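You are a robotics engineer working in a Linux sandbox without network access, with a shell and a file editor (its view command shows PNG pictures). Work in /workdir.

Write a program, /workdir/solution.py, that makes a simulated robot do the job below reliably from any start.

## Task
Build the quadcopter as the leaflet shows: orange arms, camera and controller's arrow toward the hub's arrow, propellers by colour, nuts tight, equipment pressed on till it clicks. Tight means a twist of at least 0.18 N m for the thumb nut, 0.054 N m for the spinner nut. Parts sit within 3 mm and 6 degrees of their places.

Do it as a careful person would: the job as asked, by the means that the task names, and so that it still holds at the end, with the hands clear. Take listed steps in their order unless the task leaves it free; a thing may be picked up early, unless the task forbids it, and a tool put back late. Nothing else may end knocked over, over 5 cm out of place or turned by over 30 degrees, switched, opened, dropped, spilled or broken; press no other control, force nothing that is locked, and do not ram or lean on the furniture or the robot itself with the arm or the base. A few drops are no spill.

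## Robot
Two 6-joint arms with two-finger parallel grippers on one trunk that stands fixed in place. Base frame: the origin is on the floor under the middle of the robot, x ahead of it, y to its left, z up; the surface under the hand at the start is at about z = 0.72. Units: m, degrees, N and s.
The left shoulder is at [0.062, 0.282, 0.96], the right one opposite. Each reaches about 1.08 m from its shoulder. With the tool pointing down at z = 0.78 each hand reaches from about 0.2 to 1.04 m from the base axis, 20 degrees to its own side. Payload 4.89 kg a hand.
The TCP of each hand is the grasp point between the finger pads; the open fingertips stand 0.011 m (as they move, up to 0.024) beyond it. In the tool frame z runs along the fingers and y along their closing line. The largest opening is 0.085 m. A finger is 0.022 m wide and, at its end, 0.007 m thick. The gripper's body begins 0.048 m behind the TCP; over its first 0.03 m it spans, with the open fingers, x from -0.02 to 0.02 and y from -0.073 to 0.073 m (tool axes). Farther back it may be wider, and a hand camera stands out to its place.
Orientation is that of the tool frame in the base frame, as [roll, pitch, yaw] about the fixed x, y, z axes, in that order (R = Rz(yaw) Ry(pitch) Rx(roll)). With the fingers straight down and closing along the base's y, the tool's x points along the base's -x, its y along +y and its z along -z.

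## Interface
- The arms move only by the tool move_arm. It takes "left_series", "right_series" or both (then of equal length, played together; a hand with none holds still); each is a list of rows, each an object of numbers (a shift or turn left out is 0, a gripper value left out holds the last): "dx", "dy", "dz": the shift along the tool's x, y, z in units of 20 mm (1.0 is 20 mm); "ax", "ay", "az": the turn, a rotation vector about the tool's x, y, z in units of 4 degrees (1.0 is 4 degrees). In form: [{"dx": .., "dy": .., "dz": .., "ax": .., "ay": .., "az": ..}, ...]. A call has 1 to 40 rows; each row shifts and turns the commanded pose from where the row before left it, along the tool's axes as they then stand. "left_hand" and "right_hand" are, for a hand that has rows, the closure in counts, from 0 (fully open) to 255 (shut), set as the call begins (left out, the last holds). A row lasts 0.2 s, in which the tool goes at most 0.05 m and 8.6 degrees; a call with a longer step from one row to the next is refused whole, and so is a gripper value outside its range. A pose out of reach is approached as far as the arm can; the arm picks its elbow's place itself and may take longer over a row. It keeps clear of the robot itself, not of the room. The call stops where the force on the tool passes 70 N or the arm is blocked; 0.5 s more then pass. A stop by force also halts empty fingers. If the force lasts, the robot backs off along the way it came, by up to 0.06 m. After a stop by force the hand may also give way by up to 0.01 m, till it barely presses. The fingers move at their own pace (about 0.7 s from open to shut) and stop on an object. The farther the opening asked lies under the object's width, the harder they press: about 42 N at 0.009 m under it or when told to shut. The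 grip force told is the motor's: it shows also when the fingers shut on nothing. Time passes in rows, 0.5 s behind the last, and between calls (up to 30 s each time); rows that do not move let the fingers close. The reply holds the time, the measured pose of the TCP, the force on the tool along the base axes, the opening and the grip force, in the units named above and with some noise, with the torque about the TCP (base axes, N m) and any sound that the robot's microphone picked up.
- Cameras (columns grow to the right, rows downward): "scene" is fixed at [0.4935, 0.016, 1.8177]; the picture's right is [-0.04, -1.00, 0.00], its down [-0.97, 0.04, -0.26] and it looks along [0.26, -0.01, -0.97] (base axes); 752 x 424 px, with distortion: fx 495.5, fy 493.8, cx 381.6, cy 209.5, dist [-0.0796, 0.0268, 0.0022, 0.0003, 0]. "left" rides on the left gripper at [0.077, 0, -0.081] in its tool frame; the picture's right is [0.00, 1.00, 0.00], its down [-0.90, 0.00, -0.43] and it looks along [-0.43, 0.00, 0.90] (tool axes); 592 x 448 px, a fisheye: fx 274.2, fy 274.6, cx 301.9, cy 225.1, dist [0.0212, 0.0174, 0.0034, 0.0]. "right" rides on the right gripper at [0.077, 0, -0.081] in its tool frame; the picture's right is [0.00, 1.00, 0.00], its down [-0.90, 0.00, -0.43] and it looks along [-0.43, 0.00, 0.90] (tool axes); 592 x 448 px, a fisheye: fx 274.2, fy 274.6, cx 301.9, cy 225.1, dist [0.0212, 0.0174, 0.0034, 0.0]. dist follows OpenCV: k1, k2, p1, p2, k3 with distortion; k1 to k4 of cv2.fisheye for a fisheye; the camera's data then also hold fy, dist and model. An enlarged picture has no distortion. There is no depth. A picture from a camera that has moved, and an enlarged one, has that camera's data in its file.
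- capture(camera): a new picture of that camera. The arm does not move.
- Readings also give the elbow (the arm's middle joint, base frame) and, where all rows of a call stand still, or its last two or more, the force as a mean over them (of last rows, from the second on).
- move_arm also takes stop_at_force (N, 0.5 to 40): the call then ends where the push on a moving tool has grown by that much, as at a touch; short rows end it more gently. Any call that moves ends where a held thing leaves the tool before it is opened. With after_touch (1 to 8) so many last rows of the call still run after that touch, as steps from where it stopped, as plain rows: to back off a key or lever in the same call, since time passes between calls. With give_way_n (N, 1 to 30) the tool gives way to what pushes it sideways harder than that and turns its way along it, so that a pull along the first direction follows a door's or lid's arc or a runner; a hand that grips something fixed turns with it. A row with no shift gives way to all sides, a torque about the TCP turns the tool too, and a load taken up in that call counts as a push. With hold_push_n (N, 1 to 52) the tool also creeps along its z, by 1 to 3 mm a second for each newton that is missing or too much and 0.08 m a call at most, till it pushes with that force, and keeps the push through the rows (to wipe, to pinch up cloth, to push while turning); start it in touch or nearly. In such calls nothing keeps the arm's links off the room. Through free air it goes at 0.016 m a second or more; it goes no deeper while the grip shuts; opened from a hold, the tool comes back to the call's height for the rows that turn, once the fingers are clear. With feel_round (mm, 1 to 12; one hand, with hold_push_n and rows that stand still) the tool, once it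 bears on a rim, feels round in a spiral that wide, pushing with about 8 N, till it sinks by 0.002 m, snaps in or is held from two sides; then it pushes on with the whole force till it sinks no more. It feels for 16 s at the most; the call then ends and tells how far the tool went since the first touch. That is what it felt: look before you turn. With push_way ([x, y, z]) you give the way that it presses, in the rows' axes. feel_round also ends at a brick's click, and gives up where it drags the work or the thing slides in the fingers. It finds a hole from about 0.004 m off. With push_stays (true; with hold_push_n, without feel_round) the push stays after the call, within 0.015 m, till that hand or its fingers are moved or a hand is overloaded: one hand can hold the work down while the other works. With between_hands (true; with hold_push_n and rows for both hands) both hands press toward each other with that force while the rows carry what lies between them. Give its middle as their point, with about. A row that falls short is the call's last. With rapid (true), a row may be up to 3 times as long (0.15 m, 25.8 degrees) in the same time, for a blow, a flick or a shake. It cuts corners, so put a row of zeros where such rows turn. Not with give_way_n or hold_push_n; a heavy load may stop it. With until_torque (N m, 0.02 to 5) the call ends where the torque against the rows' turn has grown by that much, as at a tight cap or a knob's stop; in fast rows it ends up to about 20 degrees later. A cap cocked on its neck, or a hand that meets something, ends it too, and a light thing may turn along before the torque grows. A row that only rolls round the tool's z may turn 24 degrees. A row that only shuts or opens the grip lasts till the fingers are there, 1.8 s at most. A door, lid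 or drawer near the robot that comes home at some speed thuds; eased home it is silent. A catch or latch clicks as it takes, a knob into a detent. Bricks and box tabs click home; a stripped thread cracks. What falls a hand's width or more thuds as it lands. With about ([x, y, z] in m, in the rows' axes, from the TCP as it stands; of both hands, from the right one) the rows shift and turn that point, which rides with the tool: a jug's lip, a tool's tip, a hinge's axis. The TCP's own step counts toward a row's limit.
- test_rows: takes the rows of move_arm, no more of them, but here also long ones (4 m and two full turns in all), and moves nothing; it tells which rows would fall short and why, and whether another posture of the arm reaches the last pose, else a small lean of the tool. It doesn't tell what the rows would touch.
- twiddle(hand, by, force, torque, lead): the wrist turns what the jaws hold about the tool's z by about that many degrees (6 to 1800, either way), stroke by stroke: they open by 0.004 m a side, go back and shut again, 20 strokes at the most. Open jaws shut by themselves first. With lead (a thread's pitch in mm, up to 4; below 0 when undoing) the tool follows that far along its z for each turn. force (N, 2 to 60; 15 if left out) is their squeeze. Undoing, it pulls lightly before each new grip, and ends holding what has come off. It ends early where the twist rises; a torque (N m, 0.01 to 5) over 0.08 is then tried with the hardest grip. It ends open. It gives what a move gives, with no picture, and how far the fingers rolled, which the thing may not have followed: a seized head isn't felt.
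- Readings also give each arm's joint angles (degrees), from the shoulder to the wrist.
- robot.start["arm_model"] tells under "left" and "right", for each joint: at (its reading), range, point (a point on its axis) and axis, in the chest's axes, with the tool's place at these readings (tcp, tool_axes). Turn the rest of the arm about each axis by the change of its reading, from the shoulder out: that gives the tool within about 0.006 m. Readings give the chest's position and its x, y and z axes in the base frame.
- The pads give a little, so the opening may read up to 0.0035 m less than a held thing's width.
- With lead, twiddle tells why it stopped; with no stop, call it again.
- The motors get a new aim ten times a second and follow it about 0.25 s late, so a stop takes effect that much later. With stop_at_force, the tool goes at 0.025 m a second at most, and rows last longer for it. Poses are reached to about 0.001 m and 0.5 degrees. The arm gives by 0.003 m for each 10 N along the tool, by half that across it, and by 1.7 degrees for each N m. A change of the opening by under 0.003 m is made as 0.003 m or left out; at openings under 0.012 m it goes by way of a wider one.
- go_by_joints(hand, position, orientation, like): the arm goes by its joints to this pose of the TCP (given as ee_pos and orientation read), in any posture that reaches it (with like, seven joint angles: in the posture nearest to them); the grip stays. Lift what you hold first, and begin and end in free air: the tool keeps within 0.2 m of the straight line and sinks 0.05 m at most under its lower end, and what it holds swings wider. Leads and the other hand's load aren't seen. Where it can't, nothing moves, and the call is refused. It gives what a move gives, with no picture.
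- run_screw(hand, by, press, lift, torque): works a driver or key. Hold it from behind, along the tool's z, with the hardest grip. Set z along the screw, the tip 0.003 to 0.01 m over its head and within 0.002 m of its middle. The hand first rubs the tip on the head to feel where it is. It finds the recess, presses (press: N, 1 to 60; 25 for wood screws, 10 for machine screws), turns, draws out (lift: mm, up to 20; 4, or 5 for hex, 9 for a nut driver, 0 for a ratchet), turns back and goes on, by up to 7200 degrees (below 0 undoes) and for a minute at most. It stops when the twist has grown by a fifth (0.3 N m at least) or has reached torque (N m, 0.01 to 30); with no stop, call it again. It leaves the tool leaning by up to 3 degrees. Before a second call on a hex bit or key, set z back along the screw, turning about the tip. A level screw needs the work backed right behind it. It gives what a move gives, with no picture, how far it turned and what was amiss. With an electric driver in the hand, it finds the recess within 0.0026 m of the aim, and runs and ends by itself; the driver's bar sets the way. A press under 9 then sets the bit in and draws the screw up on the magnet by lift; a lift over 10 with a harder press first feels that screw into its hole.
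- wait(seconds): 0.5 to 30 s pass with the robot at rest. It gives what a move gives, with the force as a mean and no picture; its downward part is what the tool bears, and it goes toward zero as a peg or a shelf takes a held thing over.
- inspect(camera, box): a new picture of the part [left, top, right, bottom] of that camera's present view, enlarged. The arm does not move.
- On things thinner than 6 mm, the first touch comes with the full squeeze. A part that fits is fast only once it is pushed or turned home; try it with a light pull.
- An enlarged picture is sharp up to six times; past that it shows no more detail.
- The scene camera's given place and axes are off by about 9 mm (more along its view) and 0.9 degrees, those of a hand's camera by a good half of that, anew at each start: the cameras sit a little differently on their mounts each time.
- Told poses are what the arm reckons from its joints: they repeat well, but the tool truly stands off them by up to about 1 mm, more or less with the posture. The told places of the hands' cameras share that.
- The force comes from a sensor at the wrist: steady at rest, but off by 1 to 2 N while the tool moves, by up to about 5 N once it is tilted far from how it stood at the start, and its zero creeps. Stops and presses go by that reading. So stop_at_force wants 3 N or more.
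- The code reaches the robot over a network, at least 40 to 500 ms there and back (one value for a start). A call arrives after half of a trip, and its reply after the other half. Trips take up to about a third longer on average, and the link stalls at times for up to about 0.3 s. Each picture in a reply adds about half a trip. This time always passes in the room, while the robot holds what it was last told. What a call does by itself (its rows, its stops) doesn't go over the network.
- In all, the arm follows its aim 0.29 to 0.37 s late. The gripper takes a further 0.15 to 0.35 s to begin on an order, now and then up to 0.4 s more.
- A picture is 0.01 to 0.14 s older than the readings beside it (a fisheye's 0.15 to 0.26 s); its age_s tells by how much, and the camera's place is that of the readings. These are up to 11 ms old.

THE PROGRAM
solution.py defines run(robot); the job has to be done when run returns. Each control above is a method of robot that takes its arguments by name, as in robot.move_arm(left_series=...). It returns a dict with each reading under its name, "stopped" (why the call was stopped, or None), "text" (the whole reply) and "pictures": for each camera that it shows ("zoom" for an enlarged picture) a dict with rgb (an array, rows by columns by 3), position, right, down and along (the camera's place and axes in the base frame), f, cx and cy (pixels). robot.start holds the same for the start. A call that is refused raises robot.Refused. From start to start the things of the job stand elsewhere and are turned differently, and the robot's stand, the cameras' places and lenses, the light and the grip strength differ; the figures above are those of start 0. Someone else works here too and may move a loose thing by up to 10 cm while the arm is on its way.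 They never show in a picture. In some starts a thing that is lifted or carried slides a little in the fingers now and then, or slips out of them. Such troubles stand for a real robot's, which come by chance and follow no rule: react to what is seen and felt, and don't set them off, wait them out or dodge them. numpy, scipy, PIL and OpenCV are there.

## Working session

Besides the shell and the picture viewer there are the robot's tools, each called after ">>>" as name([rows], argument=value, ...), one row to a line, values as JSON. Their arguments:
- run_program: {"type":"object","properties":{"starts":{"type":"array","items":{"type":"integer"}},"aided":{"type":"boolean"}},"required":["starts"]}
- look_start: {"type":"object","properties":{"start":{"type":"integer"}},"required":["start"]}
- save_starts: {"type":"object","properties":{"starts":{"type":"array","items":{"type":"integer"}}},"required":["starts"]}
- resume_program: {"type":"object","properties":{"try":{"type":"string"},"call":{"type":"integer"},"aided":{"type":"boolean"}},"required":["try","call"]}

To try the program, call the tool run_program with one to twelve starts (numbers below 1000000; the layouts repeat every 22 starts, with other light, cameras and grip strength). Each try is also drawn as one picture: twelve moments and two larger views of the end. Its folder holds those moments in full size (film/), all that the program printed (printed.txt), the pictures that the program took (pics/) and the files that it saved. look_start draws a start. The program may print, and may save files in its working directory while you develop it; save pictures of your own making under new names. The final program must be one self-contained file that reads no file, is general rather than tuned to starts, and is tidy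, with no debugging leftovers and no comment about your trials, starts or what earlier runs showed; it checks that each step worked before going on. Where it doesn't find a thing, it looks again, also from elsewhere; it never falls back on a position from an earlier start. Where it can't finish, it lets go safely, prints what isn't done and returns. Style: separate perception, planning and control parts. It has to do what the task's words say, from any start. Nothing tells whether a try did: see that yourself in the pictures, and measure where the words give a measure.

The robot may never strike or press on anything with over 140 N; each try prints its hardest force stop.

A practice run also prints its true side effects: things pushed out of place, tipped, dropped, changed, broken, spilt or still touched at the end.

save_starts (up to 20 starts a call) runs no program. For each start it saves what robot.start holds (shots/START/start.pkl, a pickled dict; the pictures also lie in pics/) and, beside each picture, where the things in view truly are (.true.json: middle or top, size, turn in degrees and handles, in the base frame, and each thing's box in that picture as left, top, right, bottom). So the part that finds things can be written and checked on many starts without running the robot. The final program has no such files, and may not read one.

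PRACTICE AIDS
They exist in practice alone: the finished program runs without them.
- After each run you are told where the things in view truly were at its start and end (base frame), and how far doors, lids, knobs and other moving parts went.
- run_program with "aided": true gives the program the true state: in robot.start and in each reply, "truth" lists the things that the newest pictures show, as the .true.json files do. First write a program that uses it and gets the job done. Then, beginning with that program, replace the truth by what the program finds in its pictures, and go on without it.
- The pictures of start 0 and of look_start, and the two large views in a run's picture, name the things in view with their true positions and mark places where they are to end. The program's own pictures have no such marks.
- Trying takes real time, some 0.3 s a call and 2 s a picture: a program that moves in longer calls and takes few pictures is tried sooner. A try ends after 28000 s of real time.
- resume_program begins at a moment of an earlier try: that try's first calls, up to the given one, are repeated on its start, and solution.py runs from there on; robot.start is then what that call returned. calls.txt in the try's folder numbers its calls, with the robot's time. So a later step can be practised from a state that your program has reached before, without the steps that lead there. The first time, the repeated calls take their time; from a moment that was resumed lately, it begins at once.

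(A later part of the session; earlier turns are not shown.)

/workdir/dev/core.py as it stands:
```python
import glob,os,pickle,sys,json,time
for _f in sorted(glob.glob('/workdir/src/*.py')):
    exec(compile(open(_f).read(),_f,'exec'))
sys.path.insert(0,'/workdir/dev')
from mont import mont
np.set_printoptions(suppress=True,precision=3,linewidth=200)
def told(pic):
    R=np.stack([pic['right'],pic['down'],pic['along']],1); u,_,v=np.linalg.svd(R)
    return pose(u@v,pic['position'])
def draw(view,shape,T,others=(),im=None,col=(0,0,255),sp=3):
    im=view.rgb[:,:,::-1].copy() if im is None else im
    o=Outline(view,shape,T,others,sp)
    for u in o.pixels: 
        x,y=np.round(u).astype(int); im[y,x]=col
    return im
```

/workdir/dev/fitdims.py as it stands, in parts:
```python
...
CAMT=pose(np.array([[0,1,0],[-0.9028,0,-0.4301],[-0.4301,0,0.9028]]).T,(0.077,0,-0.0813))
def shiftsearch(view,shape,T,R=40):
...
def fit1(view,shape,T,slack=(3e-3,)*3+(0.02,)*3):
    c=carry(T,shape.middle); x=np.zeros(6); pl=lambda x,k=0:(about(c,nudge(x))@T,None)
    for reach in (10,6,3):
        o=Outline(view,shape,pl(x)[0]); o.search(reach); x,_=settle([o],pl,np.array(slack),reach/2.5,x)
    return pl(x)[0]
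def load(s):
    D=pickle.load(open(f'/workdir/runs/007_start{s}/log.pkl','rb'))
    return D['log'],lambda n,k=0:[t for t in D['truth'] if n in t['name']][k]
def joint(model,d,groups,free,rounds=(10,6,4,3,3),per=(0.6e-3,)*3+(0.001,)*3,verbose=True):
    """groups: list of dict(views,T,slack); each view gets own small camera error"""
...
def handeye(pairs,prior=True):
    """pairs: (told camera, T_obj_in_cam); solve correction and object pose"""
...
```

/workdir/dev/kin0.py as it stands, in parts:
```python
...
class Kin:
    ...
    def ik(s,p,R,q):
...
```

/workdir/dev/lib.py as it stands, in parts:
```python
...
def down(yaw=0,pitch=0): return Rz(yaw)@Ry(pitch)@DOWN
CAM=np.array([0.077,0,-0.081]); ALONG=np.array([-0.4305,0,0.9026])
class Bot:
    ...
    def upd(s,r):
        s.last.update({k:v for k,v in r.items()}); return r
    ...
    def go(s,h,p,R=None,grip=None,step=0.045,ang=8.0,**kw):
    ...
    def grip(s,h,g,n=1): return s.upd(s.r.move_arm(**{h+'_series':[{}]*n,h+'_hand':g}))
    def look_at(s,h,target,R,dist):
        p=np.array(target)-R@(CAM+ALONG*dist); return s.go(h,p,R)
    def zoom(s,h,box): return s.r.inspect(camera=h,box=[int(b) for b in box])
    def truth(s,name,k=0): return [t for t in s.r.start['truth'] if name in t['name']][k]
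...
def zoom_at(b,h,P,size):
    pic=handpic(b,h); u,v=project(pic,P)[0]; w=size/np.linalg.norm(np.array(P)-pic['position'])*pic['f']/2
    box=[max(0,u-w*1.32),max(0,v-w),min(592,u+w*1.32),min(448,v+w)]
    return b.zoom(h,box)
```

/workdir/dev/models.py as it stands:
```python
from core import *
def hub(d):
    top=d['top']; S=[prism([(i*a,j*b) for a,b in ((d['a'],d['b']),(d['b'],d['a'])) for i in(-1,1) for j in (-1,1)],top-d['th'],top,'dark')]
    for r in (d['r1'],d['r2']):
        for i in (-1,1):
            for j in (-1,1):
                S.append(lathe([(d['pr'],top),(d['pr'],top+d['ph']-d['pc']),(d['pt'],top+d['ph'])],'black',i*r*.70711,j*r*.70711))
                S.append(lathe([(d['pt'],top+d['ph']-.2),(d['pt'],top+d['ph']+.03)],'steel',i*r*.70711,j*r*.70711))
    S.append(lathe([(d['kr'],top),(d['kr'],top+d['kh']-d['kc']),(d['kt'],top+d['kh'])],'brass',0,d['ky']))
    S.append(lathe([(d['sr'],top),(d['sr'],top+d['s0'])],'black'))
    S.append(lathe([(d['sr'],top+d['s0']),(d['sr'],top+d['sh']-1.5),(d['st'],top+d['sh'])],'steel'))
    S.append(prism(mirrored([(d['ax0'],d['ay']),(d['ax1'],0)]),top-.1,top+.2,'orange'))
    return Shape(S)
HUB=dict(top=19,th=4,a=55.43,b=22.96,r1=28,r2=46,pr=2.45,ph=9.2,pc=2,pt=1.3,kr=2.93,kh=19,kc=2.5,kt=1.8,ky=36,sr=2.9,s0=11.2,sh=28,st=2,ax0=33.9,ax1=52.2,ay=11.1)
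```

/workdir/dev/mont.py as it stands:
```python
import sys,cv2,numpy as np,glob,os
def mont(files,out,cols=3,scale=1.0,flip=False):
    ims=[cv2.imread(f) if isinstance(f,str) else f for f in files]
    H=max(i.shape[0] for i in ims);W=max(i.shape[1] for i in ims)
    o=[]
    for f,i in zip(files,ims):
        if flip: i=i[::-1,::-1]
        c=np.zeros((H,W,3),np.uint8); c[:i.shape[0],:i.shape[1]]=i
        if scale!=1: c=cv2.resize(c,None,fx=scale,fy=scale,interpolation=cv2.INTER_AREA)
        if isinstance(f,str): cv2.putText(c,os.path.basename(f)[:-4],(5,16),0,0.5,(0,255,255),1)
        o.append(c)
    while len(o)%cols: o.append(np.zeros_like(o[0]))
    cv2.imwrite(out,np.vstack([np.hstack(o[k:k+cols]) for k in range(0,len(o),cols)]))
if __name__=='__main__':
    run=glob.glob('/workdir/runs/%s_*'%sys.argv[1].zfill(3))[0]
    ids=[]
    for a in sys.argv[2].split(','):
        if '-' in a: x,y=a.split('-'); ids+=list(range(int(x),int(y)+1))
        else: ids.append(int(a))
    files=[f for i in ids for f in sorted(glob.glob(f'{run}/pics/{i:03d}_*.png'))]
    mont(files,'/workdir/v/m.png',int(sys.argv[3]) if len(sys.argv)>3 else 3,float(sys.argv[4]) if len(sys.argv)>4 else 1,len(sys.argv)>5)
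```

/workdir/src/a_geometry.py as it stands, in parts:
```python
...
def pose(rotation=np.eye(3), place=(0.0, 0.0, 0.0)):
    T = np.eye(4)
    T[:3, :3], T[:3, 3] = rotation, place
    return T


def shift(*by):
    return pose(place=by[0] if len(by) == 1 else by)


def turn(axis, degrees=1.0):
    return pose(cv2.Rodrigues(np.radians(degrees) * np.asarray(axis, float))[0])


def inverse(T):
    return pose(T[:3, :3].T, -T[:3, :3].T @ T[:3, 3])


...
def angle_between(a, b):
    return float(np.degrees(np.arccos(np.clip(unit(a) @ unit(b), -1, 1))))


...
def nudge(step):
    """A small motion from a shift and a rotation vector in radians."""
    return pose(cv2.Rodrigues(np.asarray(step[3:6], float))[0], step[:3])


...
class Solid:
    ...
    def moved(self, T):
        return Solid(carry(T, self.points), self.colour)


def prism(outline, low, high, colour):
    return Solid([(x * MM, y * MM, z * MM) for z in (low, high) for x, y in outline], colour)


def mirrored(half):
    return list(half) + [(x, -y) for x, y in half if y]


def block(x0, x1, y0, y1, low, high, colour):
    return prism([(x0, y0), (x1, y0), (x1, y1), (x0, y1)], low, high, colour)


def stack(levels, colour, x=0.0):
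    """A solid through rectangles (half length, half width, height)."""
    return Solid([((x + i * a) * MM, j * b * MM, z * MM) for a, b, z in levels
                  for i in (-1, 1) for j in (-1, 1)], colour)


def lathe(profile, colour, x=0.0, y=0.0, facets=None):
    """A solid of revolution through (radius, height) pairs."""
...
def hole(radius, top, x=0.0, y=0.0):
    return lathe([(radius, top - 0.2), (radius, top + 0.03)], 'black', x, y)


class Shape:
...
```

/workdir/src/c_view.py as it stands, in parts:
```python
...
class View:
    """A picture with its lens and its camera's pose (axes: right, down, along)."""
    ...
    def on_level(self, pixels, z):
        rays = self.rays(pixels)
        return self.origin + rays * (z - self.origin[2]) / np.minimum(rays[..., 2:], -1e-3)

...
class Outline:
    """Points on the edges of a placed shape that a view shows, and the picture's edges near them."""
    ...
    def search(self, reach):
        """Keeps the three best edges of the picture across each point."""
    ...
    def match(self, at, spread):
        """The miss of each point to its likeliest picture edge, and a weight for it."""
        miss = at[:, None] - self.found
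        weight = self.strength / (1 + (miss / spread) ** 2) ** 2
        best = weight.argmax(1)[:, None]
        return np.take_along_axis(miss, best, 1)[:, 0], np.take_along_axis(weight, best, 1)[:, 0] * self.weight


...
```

```bash
cd /workdir/dev; cat >> models.py <<'E'
def arm(d,col='orange'):
    m=d['m'];w=d['w'];e=-d['e']
    S=[prism(mirrored([(e,w-d['ch']),(e+d['ch'],w),(m,w)]),d['z0'],d['z1'],col),
       lathe([(d['pr'],d['z0']),(d['pr'],d['z1'])],col,m),
       lathe([(d['f0'],d['fz']),(d['f1'],d['z0'])],col,m), lathe([(d['fr'],0),(d['fr'],d['fz'])],'black',m),
       lathe([(d['br'],d['z1']),(d['br'],d['b0'])],'steel',m),lathe([(d['br'],d['b0']),(d['br'],d['b1'])],'black',m),
       lathe([(d['br'],d['b1']),(d['br'],d['b2'])],'steel',m), hole(d['ir'],d['b2'],m),
       lathe([(d['dr'],d['b2']),(d['dr'],d['b3'])],'steel',m),
       lathe([(d['sr'],d['b3']),(d['sr'],d['sh']-1.5),(d['st'],d['sh'])],'steel',m),
       hole(d['hr'],d['z1'],0),hole(d['hr'],d['z1'],18)]
    for y,c in ((d['wy'],'yellow'),(0,'black'),(-d['wy'],'red')): S.append(block(d['w0'],m-12,y-d['wy']/2,y+d['wy']/2,d['z1'],d['z1']+d['wh'],c))
    return Shape(S)
ARM=dict(m=97,w=9,e=10,ch=2,z0=19,z1=29,pr=14.5,f0=6,f1=9,fz=2,fr=7,br=13,b0=32,b1=42,b2=46,ir=11.3,dr=7.5,b3=48,sr=2.5,sh=71,st=1.6,hr=3,wy=2,w0=39,wh=1.2)
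def frame(x,a,b,t,h,top):
    return [block(x-a-t,x+a+t,s*b,s*(b+t),top,top+h,'dark') for s in (-1,1)]+[block(x+s*a,x+s*(a+t),-b,b,top,top+h,'dark') for s in(-1,1)]
def deck(d):
    t=d['t'];w=d['w']
    S=[prism(mirrored([(d['xf'],d['yf']),(d['xf2'],w),(-d['xr2'],w),(-d['xr'],d['yr'])]),0,t,'grey'),
       prism(mirrored([(d['xb'],w),(d['xa'],d['W']),(-d['xa'],d['W']),(-d['xb'],w)]),0,t,'grey'),hole(d['hr'],t),hole(d['kr'],t,0,36),
       lathe([(d['pr'],t),(d['pr'],d['ph']-2),(d['pt'],d['ph'])],'dark',-d['px'])]
    S+=frame(d['fx'],d['fa'],d['fa'],d['ft'],d['fh'],t)+frame(d['cx'],d['ca'],d['cb'],d['ct'],d['ch'],t)+frame(-d['bx'],d['ba'],d['bb'],d['bt'],d['bh'],t)
    return Shape(S)
DECK=dict(t=4,w=24,xf=98,yf=18,xf2=92,xr2=88,xr=112,yr=12,xb=48,xa=22,W=48,hr=3.5,kr=3.5,pr=3,ph=16,pt=1.8,px=99,fx=44.5,fa=15,ft=3.5,fh=4,cx=82,ca=10,cb=11.5,ct=3,ch=4,bx=53,ba=28.6,bb=15.6,bt=3.3,bh=4)
def thumb(d): return Shape([lathe([(d['r'],0),(d['r'],d['h']-d['c']),(d['rt'],d['h'])],'brass'),hole(d['hr'],d['h'])])
THUMB=dict(r=13,h=13,c=1.2,rt=11.8,hr=3.3)
def controller(d): return Shape([stack([(d['a'],d['a'],0),(d['a'],d['a'],d['h0']),(d['at'],d['at'],d['h'])],'purple'),prism(mirrored([(d['x0'],d['y']),(d['x1'],0)]),d['h']-.1,d['h']+.2,'white')])
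CONTROLLER=dict(a=14,h0=13,at=12.5,h=15,x0=1,x1=10,y=6)
def battery(d): return Shape([stack([(d['a'],d['b'],0),(d['a'],d['b'],d['h'])],'yellow'),stack([(d['s'],d['sb'],0),(d['s'],d['sb'],d['sh'])],'dark')])
BATTERY=dict(a=28,b=15,h=22,s=7,sb=15.3,sh=22.3)
def camera(d): return Shape([stack([(d['a'],d['b'],0),(d['a'],d['b'],d['h'])],'red'),lathe([(d['r'],d['a']),(d['r'],d['l'])],'black').moved(shift(0,0,d['z']*MM)@turn(Y,90))])
CAMERA=dict(a=10,b=11,h=22,r=7,l=19,z=12)
def canopy(d): return Shape([stack([(d['a'],d['b'],0),(d['a'],d['b'],d['h0']),(d['at'],d['bt'],d['h'])],'blue'),stack([(d['s'],d['sb'],d['h']-.1),(d['s'],d['sb'],d['h']+.2)],'white')])
CANOPY=dict(a=43,b=22,h0=20,at=34,bt=13,h=28,s=25,sb=3.5)
def mast(d): return Shape([lathe([(d['r'],0),(d['r'],d['h0'])],'black'),lathe([(d['rs'],d['h0']),(d['rs'],d['h1'])],'black'),lathe([(d['rc'],d['h1']),(d['rc'],d['h2']),(d['rt'],d['h'])],'white')])
MAST=dict(r=10,h0=14,rs=4,h1=41,rc=16,h2=50,rt=11,h=53)
def prop(d,hand=1,col='white'):
    S=[lathe([(d['r'],0),(d['r'],d['h'])],col),hole(d['hr'],d['h'])]
    for s in (-1,1):
        P=[]
        for r,k in ((7,0),(17,1),(30,2),(47,3),(58,4),(63.5,5)):
            for j in (-1,1): P.append((s*r,s*j*d[f'w{k}'],d['z']+hand*j*d[f'w{k}']*d['tw']))
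        P=np.array(P); S.append(Solid(np.vstack([P-[0,0,.5],P+[0,0,.5]])*MM,col))
    return Shape(S)
PROP=dict(r=8,h=11,hr=3,z=6,tw=0.0,w0=3.5,w1=7.5,w2=9,w3=7.5,w4=4.3,w5=1.2)
E
cat > fit2.py <<'E'
from fitdims import *
def score(view,shape,T):
    o=Outline(view,shape,T); o.search(3); m,w=o.match(np.zeros(len(o)),1.0); return w.sum()/o.weight.sum()
def calibrate(log,T0):
    out={}
    for h in ('left','right'):
        pairs=[]
        for l in log:
            if l['tag']!='hub' or l['hand']!=h: continue
            C=pose(l['pose'][1],l['pose'][0])@CAMT; v=View(l['pic'],C); sh=hub(HUB)
            c=[fit1(v,sh,shiftsearch(v,sh,shift(C[:3,2]*k)@T0,50),(8e-3,)*3+(0.02,)*3) for k in (-0.012,0,0.012)]
            pairs.append((C,inverse(C)@max(c,key=lambda T:score(v,sh,T))))
        x,T,r=handeye(pairs); out[h]=CAMT@nudge(x); print(h,x[:3]*1000,np.degrees(x[3:]),(T[:3,3]-T0[:3,3])*1000,r.std(0))
    return out
if __name__=='__main__':
    cal={}
    for s in (7,6,2):
        log,T=load(s); t=T('hub'); cal[s]=calibrate(log,shift(*t['centre'][:2],0.72)@turn(Z,t['yaw']-90))
    pickle.dump(cal,open('cal.pkl','wb'))
E
cat > fit3.py <<'E'
from fit2 import *
cal=pickle.load(open('cal.pkl','rb'))
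def groups(tag,name,k,model,d,yawoff=-90,tilt=None):
    G=[]
    for s in (7,6,2):
        log,T=load(s); t=T(name,k); sh=model(d)
        V=[View(l['pic'],pose(l['pose'][1],l['pose'][0])@cal[s][l['hand']]) for l in log if l['tag']==tag]
        if not V: continue
        if name=='mast': C=[turn(Z,y)@turn(Y,83) for y in range(0,360,5)]
        elif name=='arm': C=[turn(Z,t['yaw'])@turn(Y,-t['tilt'])]
        elif name=='deck': C=[turn(Z,t['yaw']-90)@turn((np.cos(a),np.sin(a),0),t['tilt']) for a in np.arange(0,6.28,0.2)]
        else: C=[turn(Z,t['yaw']+yawoff)]
        C=[shift(t['centre'])@R@shift(-sh.middle) for R in C]
        T0=max(C,key=lambda T:score(V[0],sh,T)+score(V[-1],sh,T)) if len(C)>1 else C[0]
        free=name in('mast','deck') or t['tilt']
        if not free and name!='deck': T0[2,3]=0.72
        G.append(dict(views=V,T=T0,slack=(2e-3,2e-3,1e-3 if free else 1e-5)+((0.03,)*2 if free else (1e-4,)*2)+(0.02,)))
    return G
ims=[]
def do(G,model,d,fixed=(),**kw):
    d=joint(model,d,G,[k for k in d if k not in fixed],rounds=(14,10,6,4,3,3),per=(0.15e-3,)*3+(0.0005,)*3,**kw)
    ims.extend(draw(v,model(d),G[0]['T']) for v in G[0]['views'][:2]); return d
which=sys.argv[1:]
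if 'arm' in which:
    G=groups('arm0','arm',0,arm,ARM)+groups('arm2','arm',2,arm,ARM); do(G,arm,ARM); print([(g['T'][2,3].round(4),angle_between(g['T'][:3,2],Z)) for g in G])
if 'deck' in which: G=groups('deck','deck',0,deck,DECK); do(G,deck,DECK)
if 'small' in which:
    do(groups('thumb','thumb',0,thumb,THUMB),thumb,THUMB)
    do(groups('controller','controller',0,controller,CONTROLLER),controller,CONTROLLER)
    do(groups('battery','battery',0,battery,BATTERY),battery,BATTERY)
    do(groups('nose','nose',0,camera,CAMERA),camera,CAMERA)
    do(groups('canopy','canopy',0,canopy,CANOPY),canopy,CANOPY)
    G=groups('mast','mast',0,mast,MAST); do(G,mast,MAST); print([(g['T'][2,3].round(4),angle_between(g['T'][:3,2],Z)) for g in G])
    do(groups('propeller','propeller',0,prop,PROP,0),prop,PROP)
mont(ims,'/workdir/v/m.png',4 if len(ims)>6 else 2,0.8 if len(ims)>6 else 1.3)
E
python3 fit2.py; python3 fit3.py arm deck
```

```text
left [-2.991  1.257 -7.991] [-0.177  0.335  0.388] [-0.326 -0.319  0.313] [0.093 0.036 0.122 0.074 0.107 0.113]
right [-0.314 -1.814 16.224] [-0.3   -0.546  0.262] [ 1.047 -0.65  -0.148] [0.11  0.129 0.185 0.068 0.139 0.074]
left [ 5.477 -0.74  11.279] [-0.588 -0.306  0.232] [-0.64   0.213  0.243] [0.095 0.067 0.087 0.051 0.044 0.064]
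right [2.212 3.98  6.861] [ 0.394 -0.107 -0.405] [-0.059  0.157 -0.301] [0.082 0.081 0.139 0.072 0.053 0.088]
left [3.057 4.03  1.023] [0.537 0.265 0.095] [ 0.385  0.08  -0.249] [0.091 0.11  0.113 0.059 0.121 0.094]
right [ 6.115 -2.504  9.287] [ 0.062  0.056 -0.177] [0.254 0.254 0.33 ] [0.088 0.112 0.093 0.074 0.052 0.088]
med miss px 0.26 m=96.95, w=9.02, e=10.01, ch=2.01, z0=19.00, z1=29.29, pr=13.94, f0=6.62, f1=8.70?, fz=4.22, fr=7.00, br=12.91, b0=31.78, b1=41.87, b2=47.38, ir=11.14, dr=7.97, b3=50.14, sr=2.49, sh=70.98, st=1.47, hr=2.82, wy=1.95, w0=38.90, wh=0.45
[(np.float64(0.7035), 11.04736113163286), (np.float64(0.7033), 11.050178087134704), (np.float64(0.7028), 11.014102547240615), (np.float64(0.72), 0.0007947330328832229), (np.float64(0.72), 0.0007098002163790258), (np.float64(0.7028), 11.10029137918453)]
med miss px 0.2 t=4.21, w=24.11, xf=97.96, yf=17.95?, xf2=91.77?, xr2=87.99?, xr=112.05, yr=12.04, xb=47.98, xa=21.99, W=48.04, hr=3.26, kr=3.25, pr=2.91, ph=16.05?, pt=1.78, px=97.97, fx=44.07, fa=14.60, ft=3.99, fh=2.97, cx=81.05, ca=9.56, cb=11.60, ct=3.00, ch=2.91, bx=52.49, ba=28.60, bb=15.62, bt=3.03, bh=3.11
```

View /workdir/v/m.png

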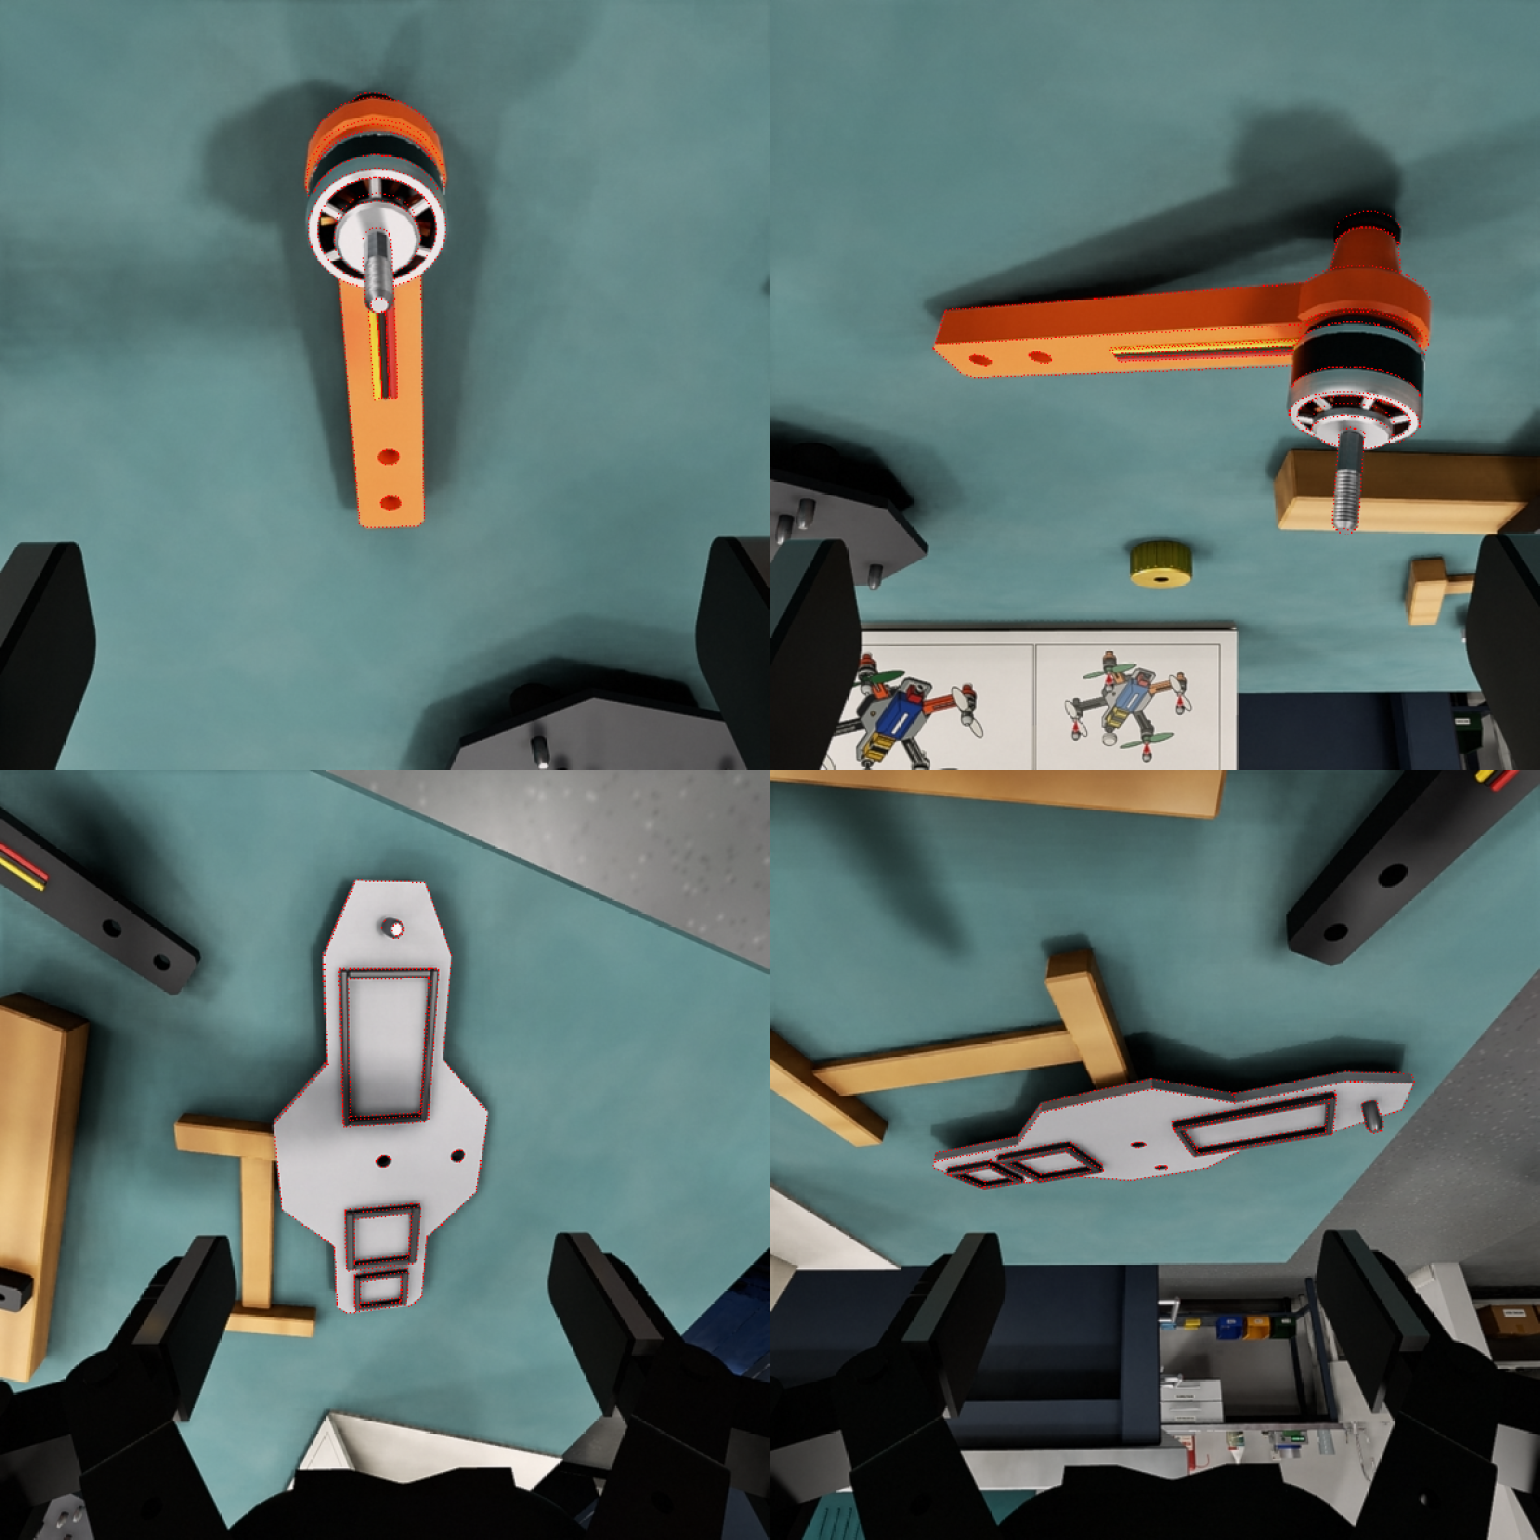

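```bash
cd /workdir/dev; sed -i 's/^CAMERA=.*/CAMERA=dict(a=9,b=11,h=22,r=7,l=20,z=12)/' models.py; python3 fit3.py small
```

```text
med miss px 0.28 r=12.97, h=12.57, c=0.70, rt=12.41, hr=3.28
med miss px 0.2 a=14.08, h0=12.95, at=13.07, h=14.03, x0=1.95, x1=11.19, y=6.14
med miss px 0.19 a=28.15, b=15.10, h=20.13, s=7.28, sb=15.08, sh=21.11
med miss px 0.2 a=9.08, b=11.05, h=20.07, r=6.89, l=19.82, z=12.49
med miss px 0.13 a=41.53?, b=22.29, h0=18.44, at=31.72?, bt=13.23, h=26.75?, s=24.60?, sb=3.61
med miss px 0.24 r=10.32, h0=13.75, rs=3.86, h1=39.76, rc=15.49, h2=48.69, rt=12.96, h=51.89
[(np.float64(0.7301), 82.46373019145403), (np.float64(0.7306), 82.7224880225985)]
med miss px 0.34 r=7.38, h=10.91, hr=2.75, z=5.81, tw=0.30, w0=4.44, w1=7.85, w2=9.26, w3=7.87, w4=5.18, w5=1.63
```

View /workdir/v/m.png

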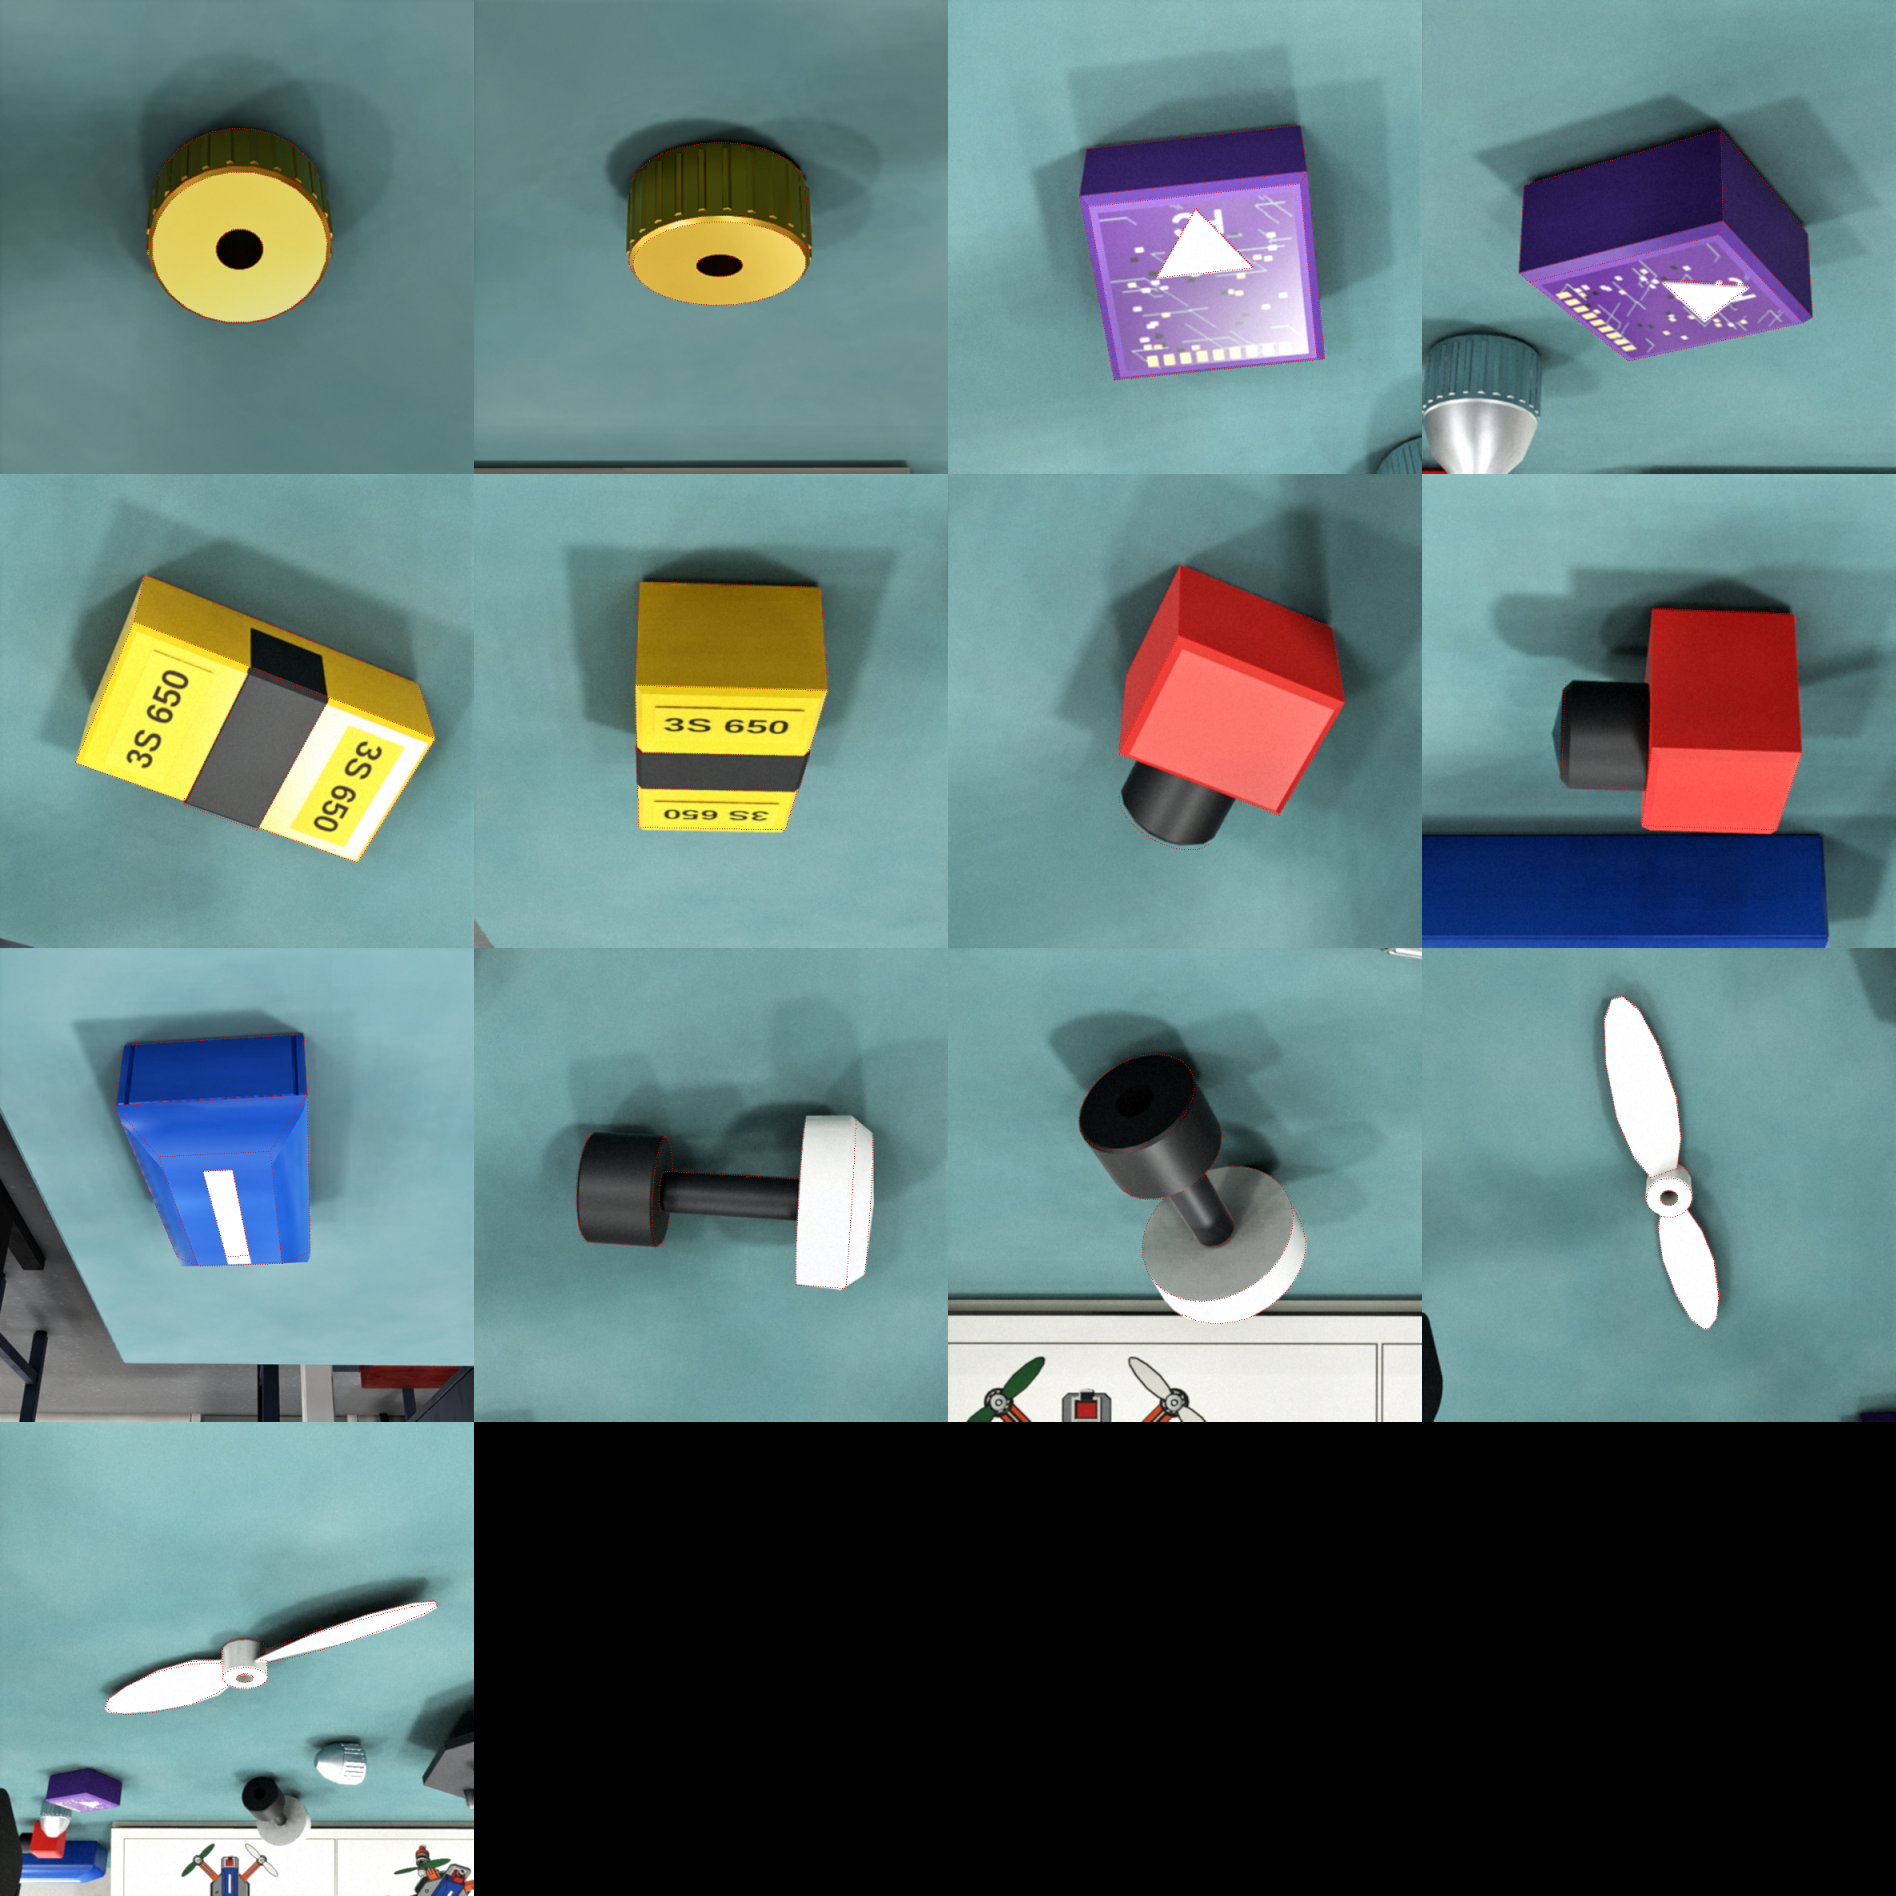

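```bash
cd /workdir
cd dev; python3 - <<'E'
from fit2 import *
cal=pickle.load(open('cal.pkl','rb')); log,T=load(6); l=[l for l in log if l['tag']=='survey'][5]
v=View(l['pic'],pose(l['pose'][1],l['pose'][0])@cal[6]['right'])
print(v.on_level(np.array([591,447])-np.array([(141,267),(173,285),(131,313),(269,343)]),0.729))
E
cd ..; cat > solution.py <<'E'
import sys; sys.path.insert(0,'/workdir/dev')
from lib import *
from kin0 import Kin
import time
def run(robot):
    b=Bot(robot); t0=time.time(); log=[]
    K={h:Kin(robot.start,h) for h in ('left','right')}
    def keep(tag,h,r):
        log.append(dict(tag=tag,hand=h,pic=list(r['pictures'].values())[0],pose=b.pose(h),poses={k:b.pose(k) for k in K},q=b.last[h+'_joint angles'],width=b.last[h+'_width']))
    def views(h,tag,P,size,vs,d=0.2):
        for yaw,el in vs:
            R=down(yaw,25.5-(90-el))
            tgt=np.array(P)-R@(CAM+ALONG*d)
            q=K[h].ik(tgt,R,K[h].q0)
            if q is None or abs(q[5])>170: continue
            b.go(h,tgt,R); b.grip(h,0)
            keep(tag,h,zoom_at(b,h,P,size))
    h='right'
    b.go('left',[0.5,0.45,1.0],down())
    views(h,'canopy',b.truth('canopy')['centre'],0.1,[(-40,50),(0,55),(40,50),(75,40)])
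    views(h,'nutA',[0.822,-0.243,0.729],0.09,[(-60,60),(0,30),(0,70),(60,60)])
    b.go(h,[0.48,-0.1,0.80],down())
    for g in (0,50,100,130,160,190,205,220,255):
        b.go(h,[0.48,-0.1,0.755],down(),grip=g); r=b.grip(h,g,3)
        if g in (0,100,190,255): keep('finger',h,robot.capture(camera=h)); keep('fingerzoom',h,b.zoom(h,[140,200,460,448]))
        f0=r['right_ft_force']
        r=b.go(h,[0.48,-0.1,0.725],down(),step=0.002,stop_at_force=4)
        r2=b.grip(h,g,3)
        print(g,r['right_width'],r['right_ee_pos'],np.subtract(r['right_ft_force'],f0),'then',r2['right_ee_pos'],np.subtract(r2['right_ft_force'],f0),r['time'])
        if g==100:
            print(r['text'][-700:])
            for k in range(4):
                r=b.upd(robot.move_arm(right_series=[dict(dz=0.05),{},{}])); print(' push',r['right_ee_pos'],np.subtract(r['right_ft_force'],f0))
            for k in range(2):
                r=b.grip(h,g,3); print(' stay',r['right_ee_pos'],np.subtract(r['right_ft_force'],f0))
    b.go(h,[0.6,-0.05,0.95],down(),grip=0)
    for R in (down(0),down(90)):
        b.go(h,[0.6,-0.1,0.95],R)
        b.look_at('left',[0.6,-0.1,1.03],down(-90,-64.5),0.45); b.grip('left',0)
        keep('hand','left',b.zoom('left',[200,120,400,330]))
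    pickle.dump(dict(log=log,truth=robot.start['truth']),open('log.pkl','wb'))
E
```

```text
[[ 0.843 -0.208  0.729]
 [ 0.82  -0.264  0.729]
 [ 0.775 -0.206  0.729]
 [ 0.751 -0.396  0.729]]
```

>>> run_program(starts=[6], aided=true)

```text
start 6: the program ran to its end; ended at 108 s after 85 calls; force stops 0; side effects: none; picture: runs/008_start6/film.png
truly, at the start (base frame, m): quadcopter hub middle [0.738, -0.004, 0.743], turned 2.0 degrees; motor arm middle [0.606, 0.054, 0.748], turned 87.0 degrees; motor arm middle [0.438, 0.237, 0.748], turned 7.0 degrees; motor arm middle [0.721, 0.316, 0.755], turned -175.0 degrees; motor arm middle [0.585, 0.347, 0.748], turned 70.0 degrees; top deck middle [0.885, 0.353, 0.74], turned 0.0 degrees; small propeller middle [0.634, -0.144, 0.725], turned 133.0 degrees; small propeller middle [0.589, -0.318, 0.725], turned -2.0 degrees; small propeller middle [0.621, -0.257, 0.725], turned -16.0 degrees; small propeller middle [0.592, -0.423, 0.725], turned 153.0 degrees; thumb nut middle [0.863, 0.112, 0.726], turned -108.0 degrees; flight controller middle [0.84, -0.148, 0.727], turned 150.0 degrees; small battery middle [0.775, 0.131, 0.731], turned 23.0 degrees; nose camera middle [0.868, -0.281, 0.731], turned -59.0 degrees; snap canopy middle [0.907, -0.449, 0.734], turned -84.0 degrees; compass mast middle [1.032, -0.295, 0.734], turned 107.0 degrees
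truly, at the end (base frame, m): quadcopter hub middle [0.738, -0.004, 0.743], turned 2.0 degrees; motor arm middle [0.606, 0.054, 0.748], turned 87.0 degrees; motor arm middle [0.438, 0.237, 0.748], turned 7.0 degrees; motor arm middle [0.721, 0.316, 0.755], turned -175.0 degrees; motor arm middle [0.585, 0.347, 0.748], turned 70.0 degrees; top deck middle [0.885, 0.353, 0.74], turned 0.0 degrees; small propeller middle [0.634, -0.144, 0.725], turned 133.0 degrees; small propeller middle [0.589, -0.318, 0.725], turned -2.0 degrees; small propeller middle [0.621, -0.257, 0.725], turned -16.0 degrees; small propeller middle [0.592, -0.423, 0.725], turned 153.0 degrees; thumb nut middle [0.863, 0.112, 0.726], turned -108.0 degrees; flight controller middle [0.84, -0.148, 0.727], turned 150.0 degrees; small battery middle [0.775, 0.131, 0.731], turned 23.0 degrees; nose camera middle [0.868, -0.281, 0.731], turned -59.0 degrees; snap canopy middle [0.907, -0.449, 0.734], turned -84.0 degrees; compass mast middle [1.032, -0.295, 0.734], turned 107.0 degrees
right_orientation: [-180.0, -0.1, -179.7]
right_ft_force: [0.4, -0.1, 0.4]
right_ft_torque: [0.01, 0.05, 0.01]
right_width: 0.0525
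right_grasp_force: 0.0
right_joint angles: [22.5, 31.0, 0.0, 119.6, 150.5, 89.9, 22.2]
right_elbow: [0.2591, -0.3303, 1.324]
right joints allow a turn about the tool's z of: [150.0, -190.0]
chest position: [-0.0001, 0.0001, 0.9599]
chest axes: [[1.0, 0.0, 0.0], [0.0, 1.0, 0.0], [0.0, 0.0, 1.0]]
stopped in row 9 (right hand): the force on the tool changed by as much as was asked; the commanded pose now lies on the row's line, as far along as the tool got
 push [0.4801, -0.1001, 0.7403] [ 0.2 -0.1  2.8]
 push [0.4801, -0.1001, 0.7403] [-0.7 -0.4  5.5]
 push [0.4801, -0.1, 0.7402] [-1.1 -0.2  7.9]
 push [0.4801, -0.1002, 0.7397] [-1.  -0.6  9.2]
 stay [0.4802, -0.0996, 0.7408] [-1.5  0.4 11.4]
 stay [0.4802, -0.0996, 0.7408] [-1.6  0.6 11.5]
STOP stopped in row 6 (right hand): the force on the tool changed by as much as was asked; the commanded pose now lies on the row's line, as far along as the tool got
130 0.0399 [0.4803, -0.1006, 0.7425] [0.2 0.2 0.8] then [0.4803, -0.1006, 0.7425] [-0.3  0.1  0.6] 63.3
STOP stopped in row 8 (right hand): the force on the tool changed by as much as was asked; the commanded pose now lies on the row's line, as far along as the tool got
160 0.0321 [0.4796, -0.0996, 0.7434] [ 0.6 -0.6  2.2] then [0.4798, -0.0995, 0.7435] [ 0.5 -0.1  1.6] 69.5
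STOP stopped in row 7 (right hand): the force on the tool changed by as much as was asked; the commanded pose now lies on the row's line, as far along as the tool got
190 0.0213 [0.4798, -0.0998, 0.7441] [0.7 0.  0.8] then [0.4799, -0.0998, 0.7441] [0.9 0.  0.6] 75.8
STOP stopped in row 7 (right hand): the force on the tool changed by as much as was asked; the commanded pose now lies on the row's line, as far along as the tool got
205 0.0159 [0.4796, -0.1001, 0.7441] [ 0.2 -0.5  0.7] then [0.4796, -0.1001, 0.7441] [ 0.  -0.4  0.5] 81.8
STOP stopped in row 8 (right hand): the force on the tool changed by as much as was asked; the commanded pose now lies on the row's line, as far along as the tool got
220 0.0111 [0.4803, -0.1, 0.7443] [ 0.  -0.2  1.5] then [0.4803, -0.1, 0.7443] [ 0.3 -0.3  1.1] 87.9
STOP stopped in row 8 (right hand): the force on the tool changed by as much as was asked; the commanded pose now lies on the row's line, as far along as the tool got
255 0.0 [0.4801, -0.1, 0.7439] [-0.5  0.   0.9] then [0.4801, -0.1, 0.7439] [-0.4 -0.2  0.4] 94.2
```

```bash
cd /workdir; cat runs/008_start6/printed.txt; python3 - <<'E'
import pickle,sys
sys.path.insert(0,'dev')
from mont import mont
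L=pickle.load(open('runs/008_start6/log.pkl','rb'))['log']
print([l['tag'] for l in L])
mont([l['pic']['rgb'][:,:,::-1] for l in L if l['tag'] in('nutA','fingerzoom','hand')]+[l['pic']['rgb'][:,:,::-1] for l in L if l['tag']=='canopy'][:2],'v/m.png',4,0.8)
E
```

```text
STOP stopped in row 15 (right hand): the force on the tool changed by as much as was asked; the commanded pose now lies on the row's line, as far along as the tool got
0 0.0852 [0.4805, -0.0989, 0.7309] [0.4 0.5 0.4] then [0.4805, -0.0989, 0.7309] [0.2 0.3 0.1] 35.7
STOP stopped in row 12 (right hand): the force on the tool changed by as much as was asked; the commanded pose now lies on the row's line, as far along as the tool got
50 0.0684 [0.48, -0.1001, 0.7367] [0.1 0.3 0.9] then [0.48, -0.1001, 0.7367] [-0.1  0.1  0.7] 42.6
STOP stopped in row 9 (right hand): the force on the tool changed by as much as was asked; the commanded pose now lies on the row's line, as far along as the tool got
100 0.0525 [0.4801, -0.1001, 0.7404] [0.9 0.  0.6] then [0.4801, -0.1001, 0.7404] [0.7 0.2 0.4] 49.2
6.2, 0.0, 117.2, 111.0, 90.0, -21.6]
left_elbow: [0.0199, 0.397, 1.383]
right_ee_pos: [0.4801, -0.1001, 0.7404]
right_orientation: [-180.0, -0.1, -179.7]
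right_ft_force: [0.4, -0.1, 0.4]
right_ft_torque: [0.01, 0.05, 0.01]
right_width: 0.0525
right_grasp_force: 0.0
right_joint angles: [22.5, 31.0, 0.0, 119.6, 150.5, 89.9, 22.2]
right_elbow: [0.2591, -0.3303, 1.324]
right joints allow a turn about the tool's z of: [150.0, -190.0]
chest position: [-0.0001, 0.0001, 0.9599]
chest axes: [[1.0, 0.0, 0.0], [0.0, 1.0, 0.0], [0.0, 0.0, 1.0]]
stopped in row 9 (right hand): the force on the tool changed by as much as was asked; the commanded pose now lies on the row's line, as far along as the tool got
 push [0.4801, -0.1001, 0.7403] [ 0.2 -0.1  2.8]
 push [0.4801, -0.1001, 0.7403] [-0.7 -0.4  5.5]
 push [0.4801, -0.1, 0.7402] [-1.1 -0.2  7.9]
 push [0.4801, -0.1002, 0.7397] [-1.  -0.6  9.2]
 stay [0.4802, -0.0996, 0.7408] [-1.5  0.4 11.4]
 stay [0.4802, -0.0996, 0.7408] [-1.6  0.6 11.5]
STOP stopped in row 6 (right hand): the force on the tool changed by as much as was asked; the commanded pose now lies on the row's line, as far along as the tool got
130 0.0399 [0.4803, -0.1006, 0.7425] [0.2 0.2 0.8] then [0.4803, -0.1006, 0.7425] [-0.3  0.1  0.6] 63.3
STOP stopped in row 8 (right hand): the force on the tool changed by as much as was asked; the commanded pose now lies on the row's line, as far along as the tool got
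160 0.0321 [0.4796, -0.0996, 0.7434] [ 0.6 -0.6  2.2] then [0.4798, -0.0995, 0.7435] [ 0.5 -0.1  1.6] 69.5
STOP stopped in row 7 (right hand): the force on the tool changed by as much as was asked; the commanded pose now lies on the row's line, as far along as the tool got
190 0.0213 [0.4798, -0.0998, 0.7441] [0.7 0.  0.8] then [0.4799, -0.0998, 0.7441] [0.9 0.  0.6] 75.8
STOP stopped in row 7 (right hand): the force on the tool changed by as much as was asked; the commanded pose now lies on the row's line, as far along as the tool got
205 0.0159 [0.4796, -0.1001, 0.7441] [ 0.2 -0.5  0.7] then [0.4796, -0.1001, 0.7441] [ 0.  -0.4  0.5] 81.8
STOP stopped in row 8 (right hand): the force on the tool changed by as much as was asked; the commanded pose now lies on the row's line, as far along as the tool got
220 0.0111 [0.4803, -0.1, 0.7443] [ 0.  -0.2  1.5] then [0.4803, -0.1, 0.7443] [ 0.3 -0.3  1.1] 87.9
STOP stopped in row 8 (right hand): the force on the tool changed by as much as was asked; the commanded pose now lies on the row's line, as far along as the tool got
255 0.0 [0.4801, -0.1, 0.7439] [-0.5  0.   0.9] then [0.4801, -0.1, 0.7439] [-0.4 -0.2  0.4] 94.2
['canopy', 'canopy', 'canopy', 'canopy', 'nutA', 'nutA', 'nutA', 'nutA', 'finger', 'fingerzoom', 'finger', 'fingerzoom', 'finger', 'fingerzoom', 'finger', 'fingerzoom', 'hand', 'hand']
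```

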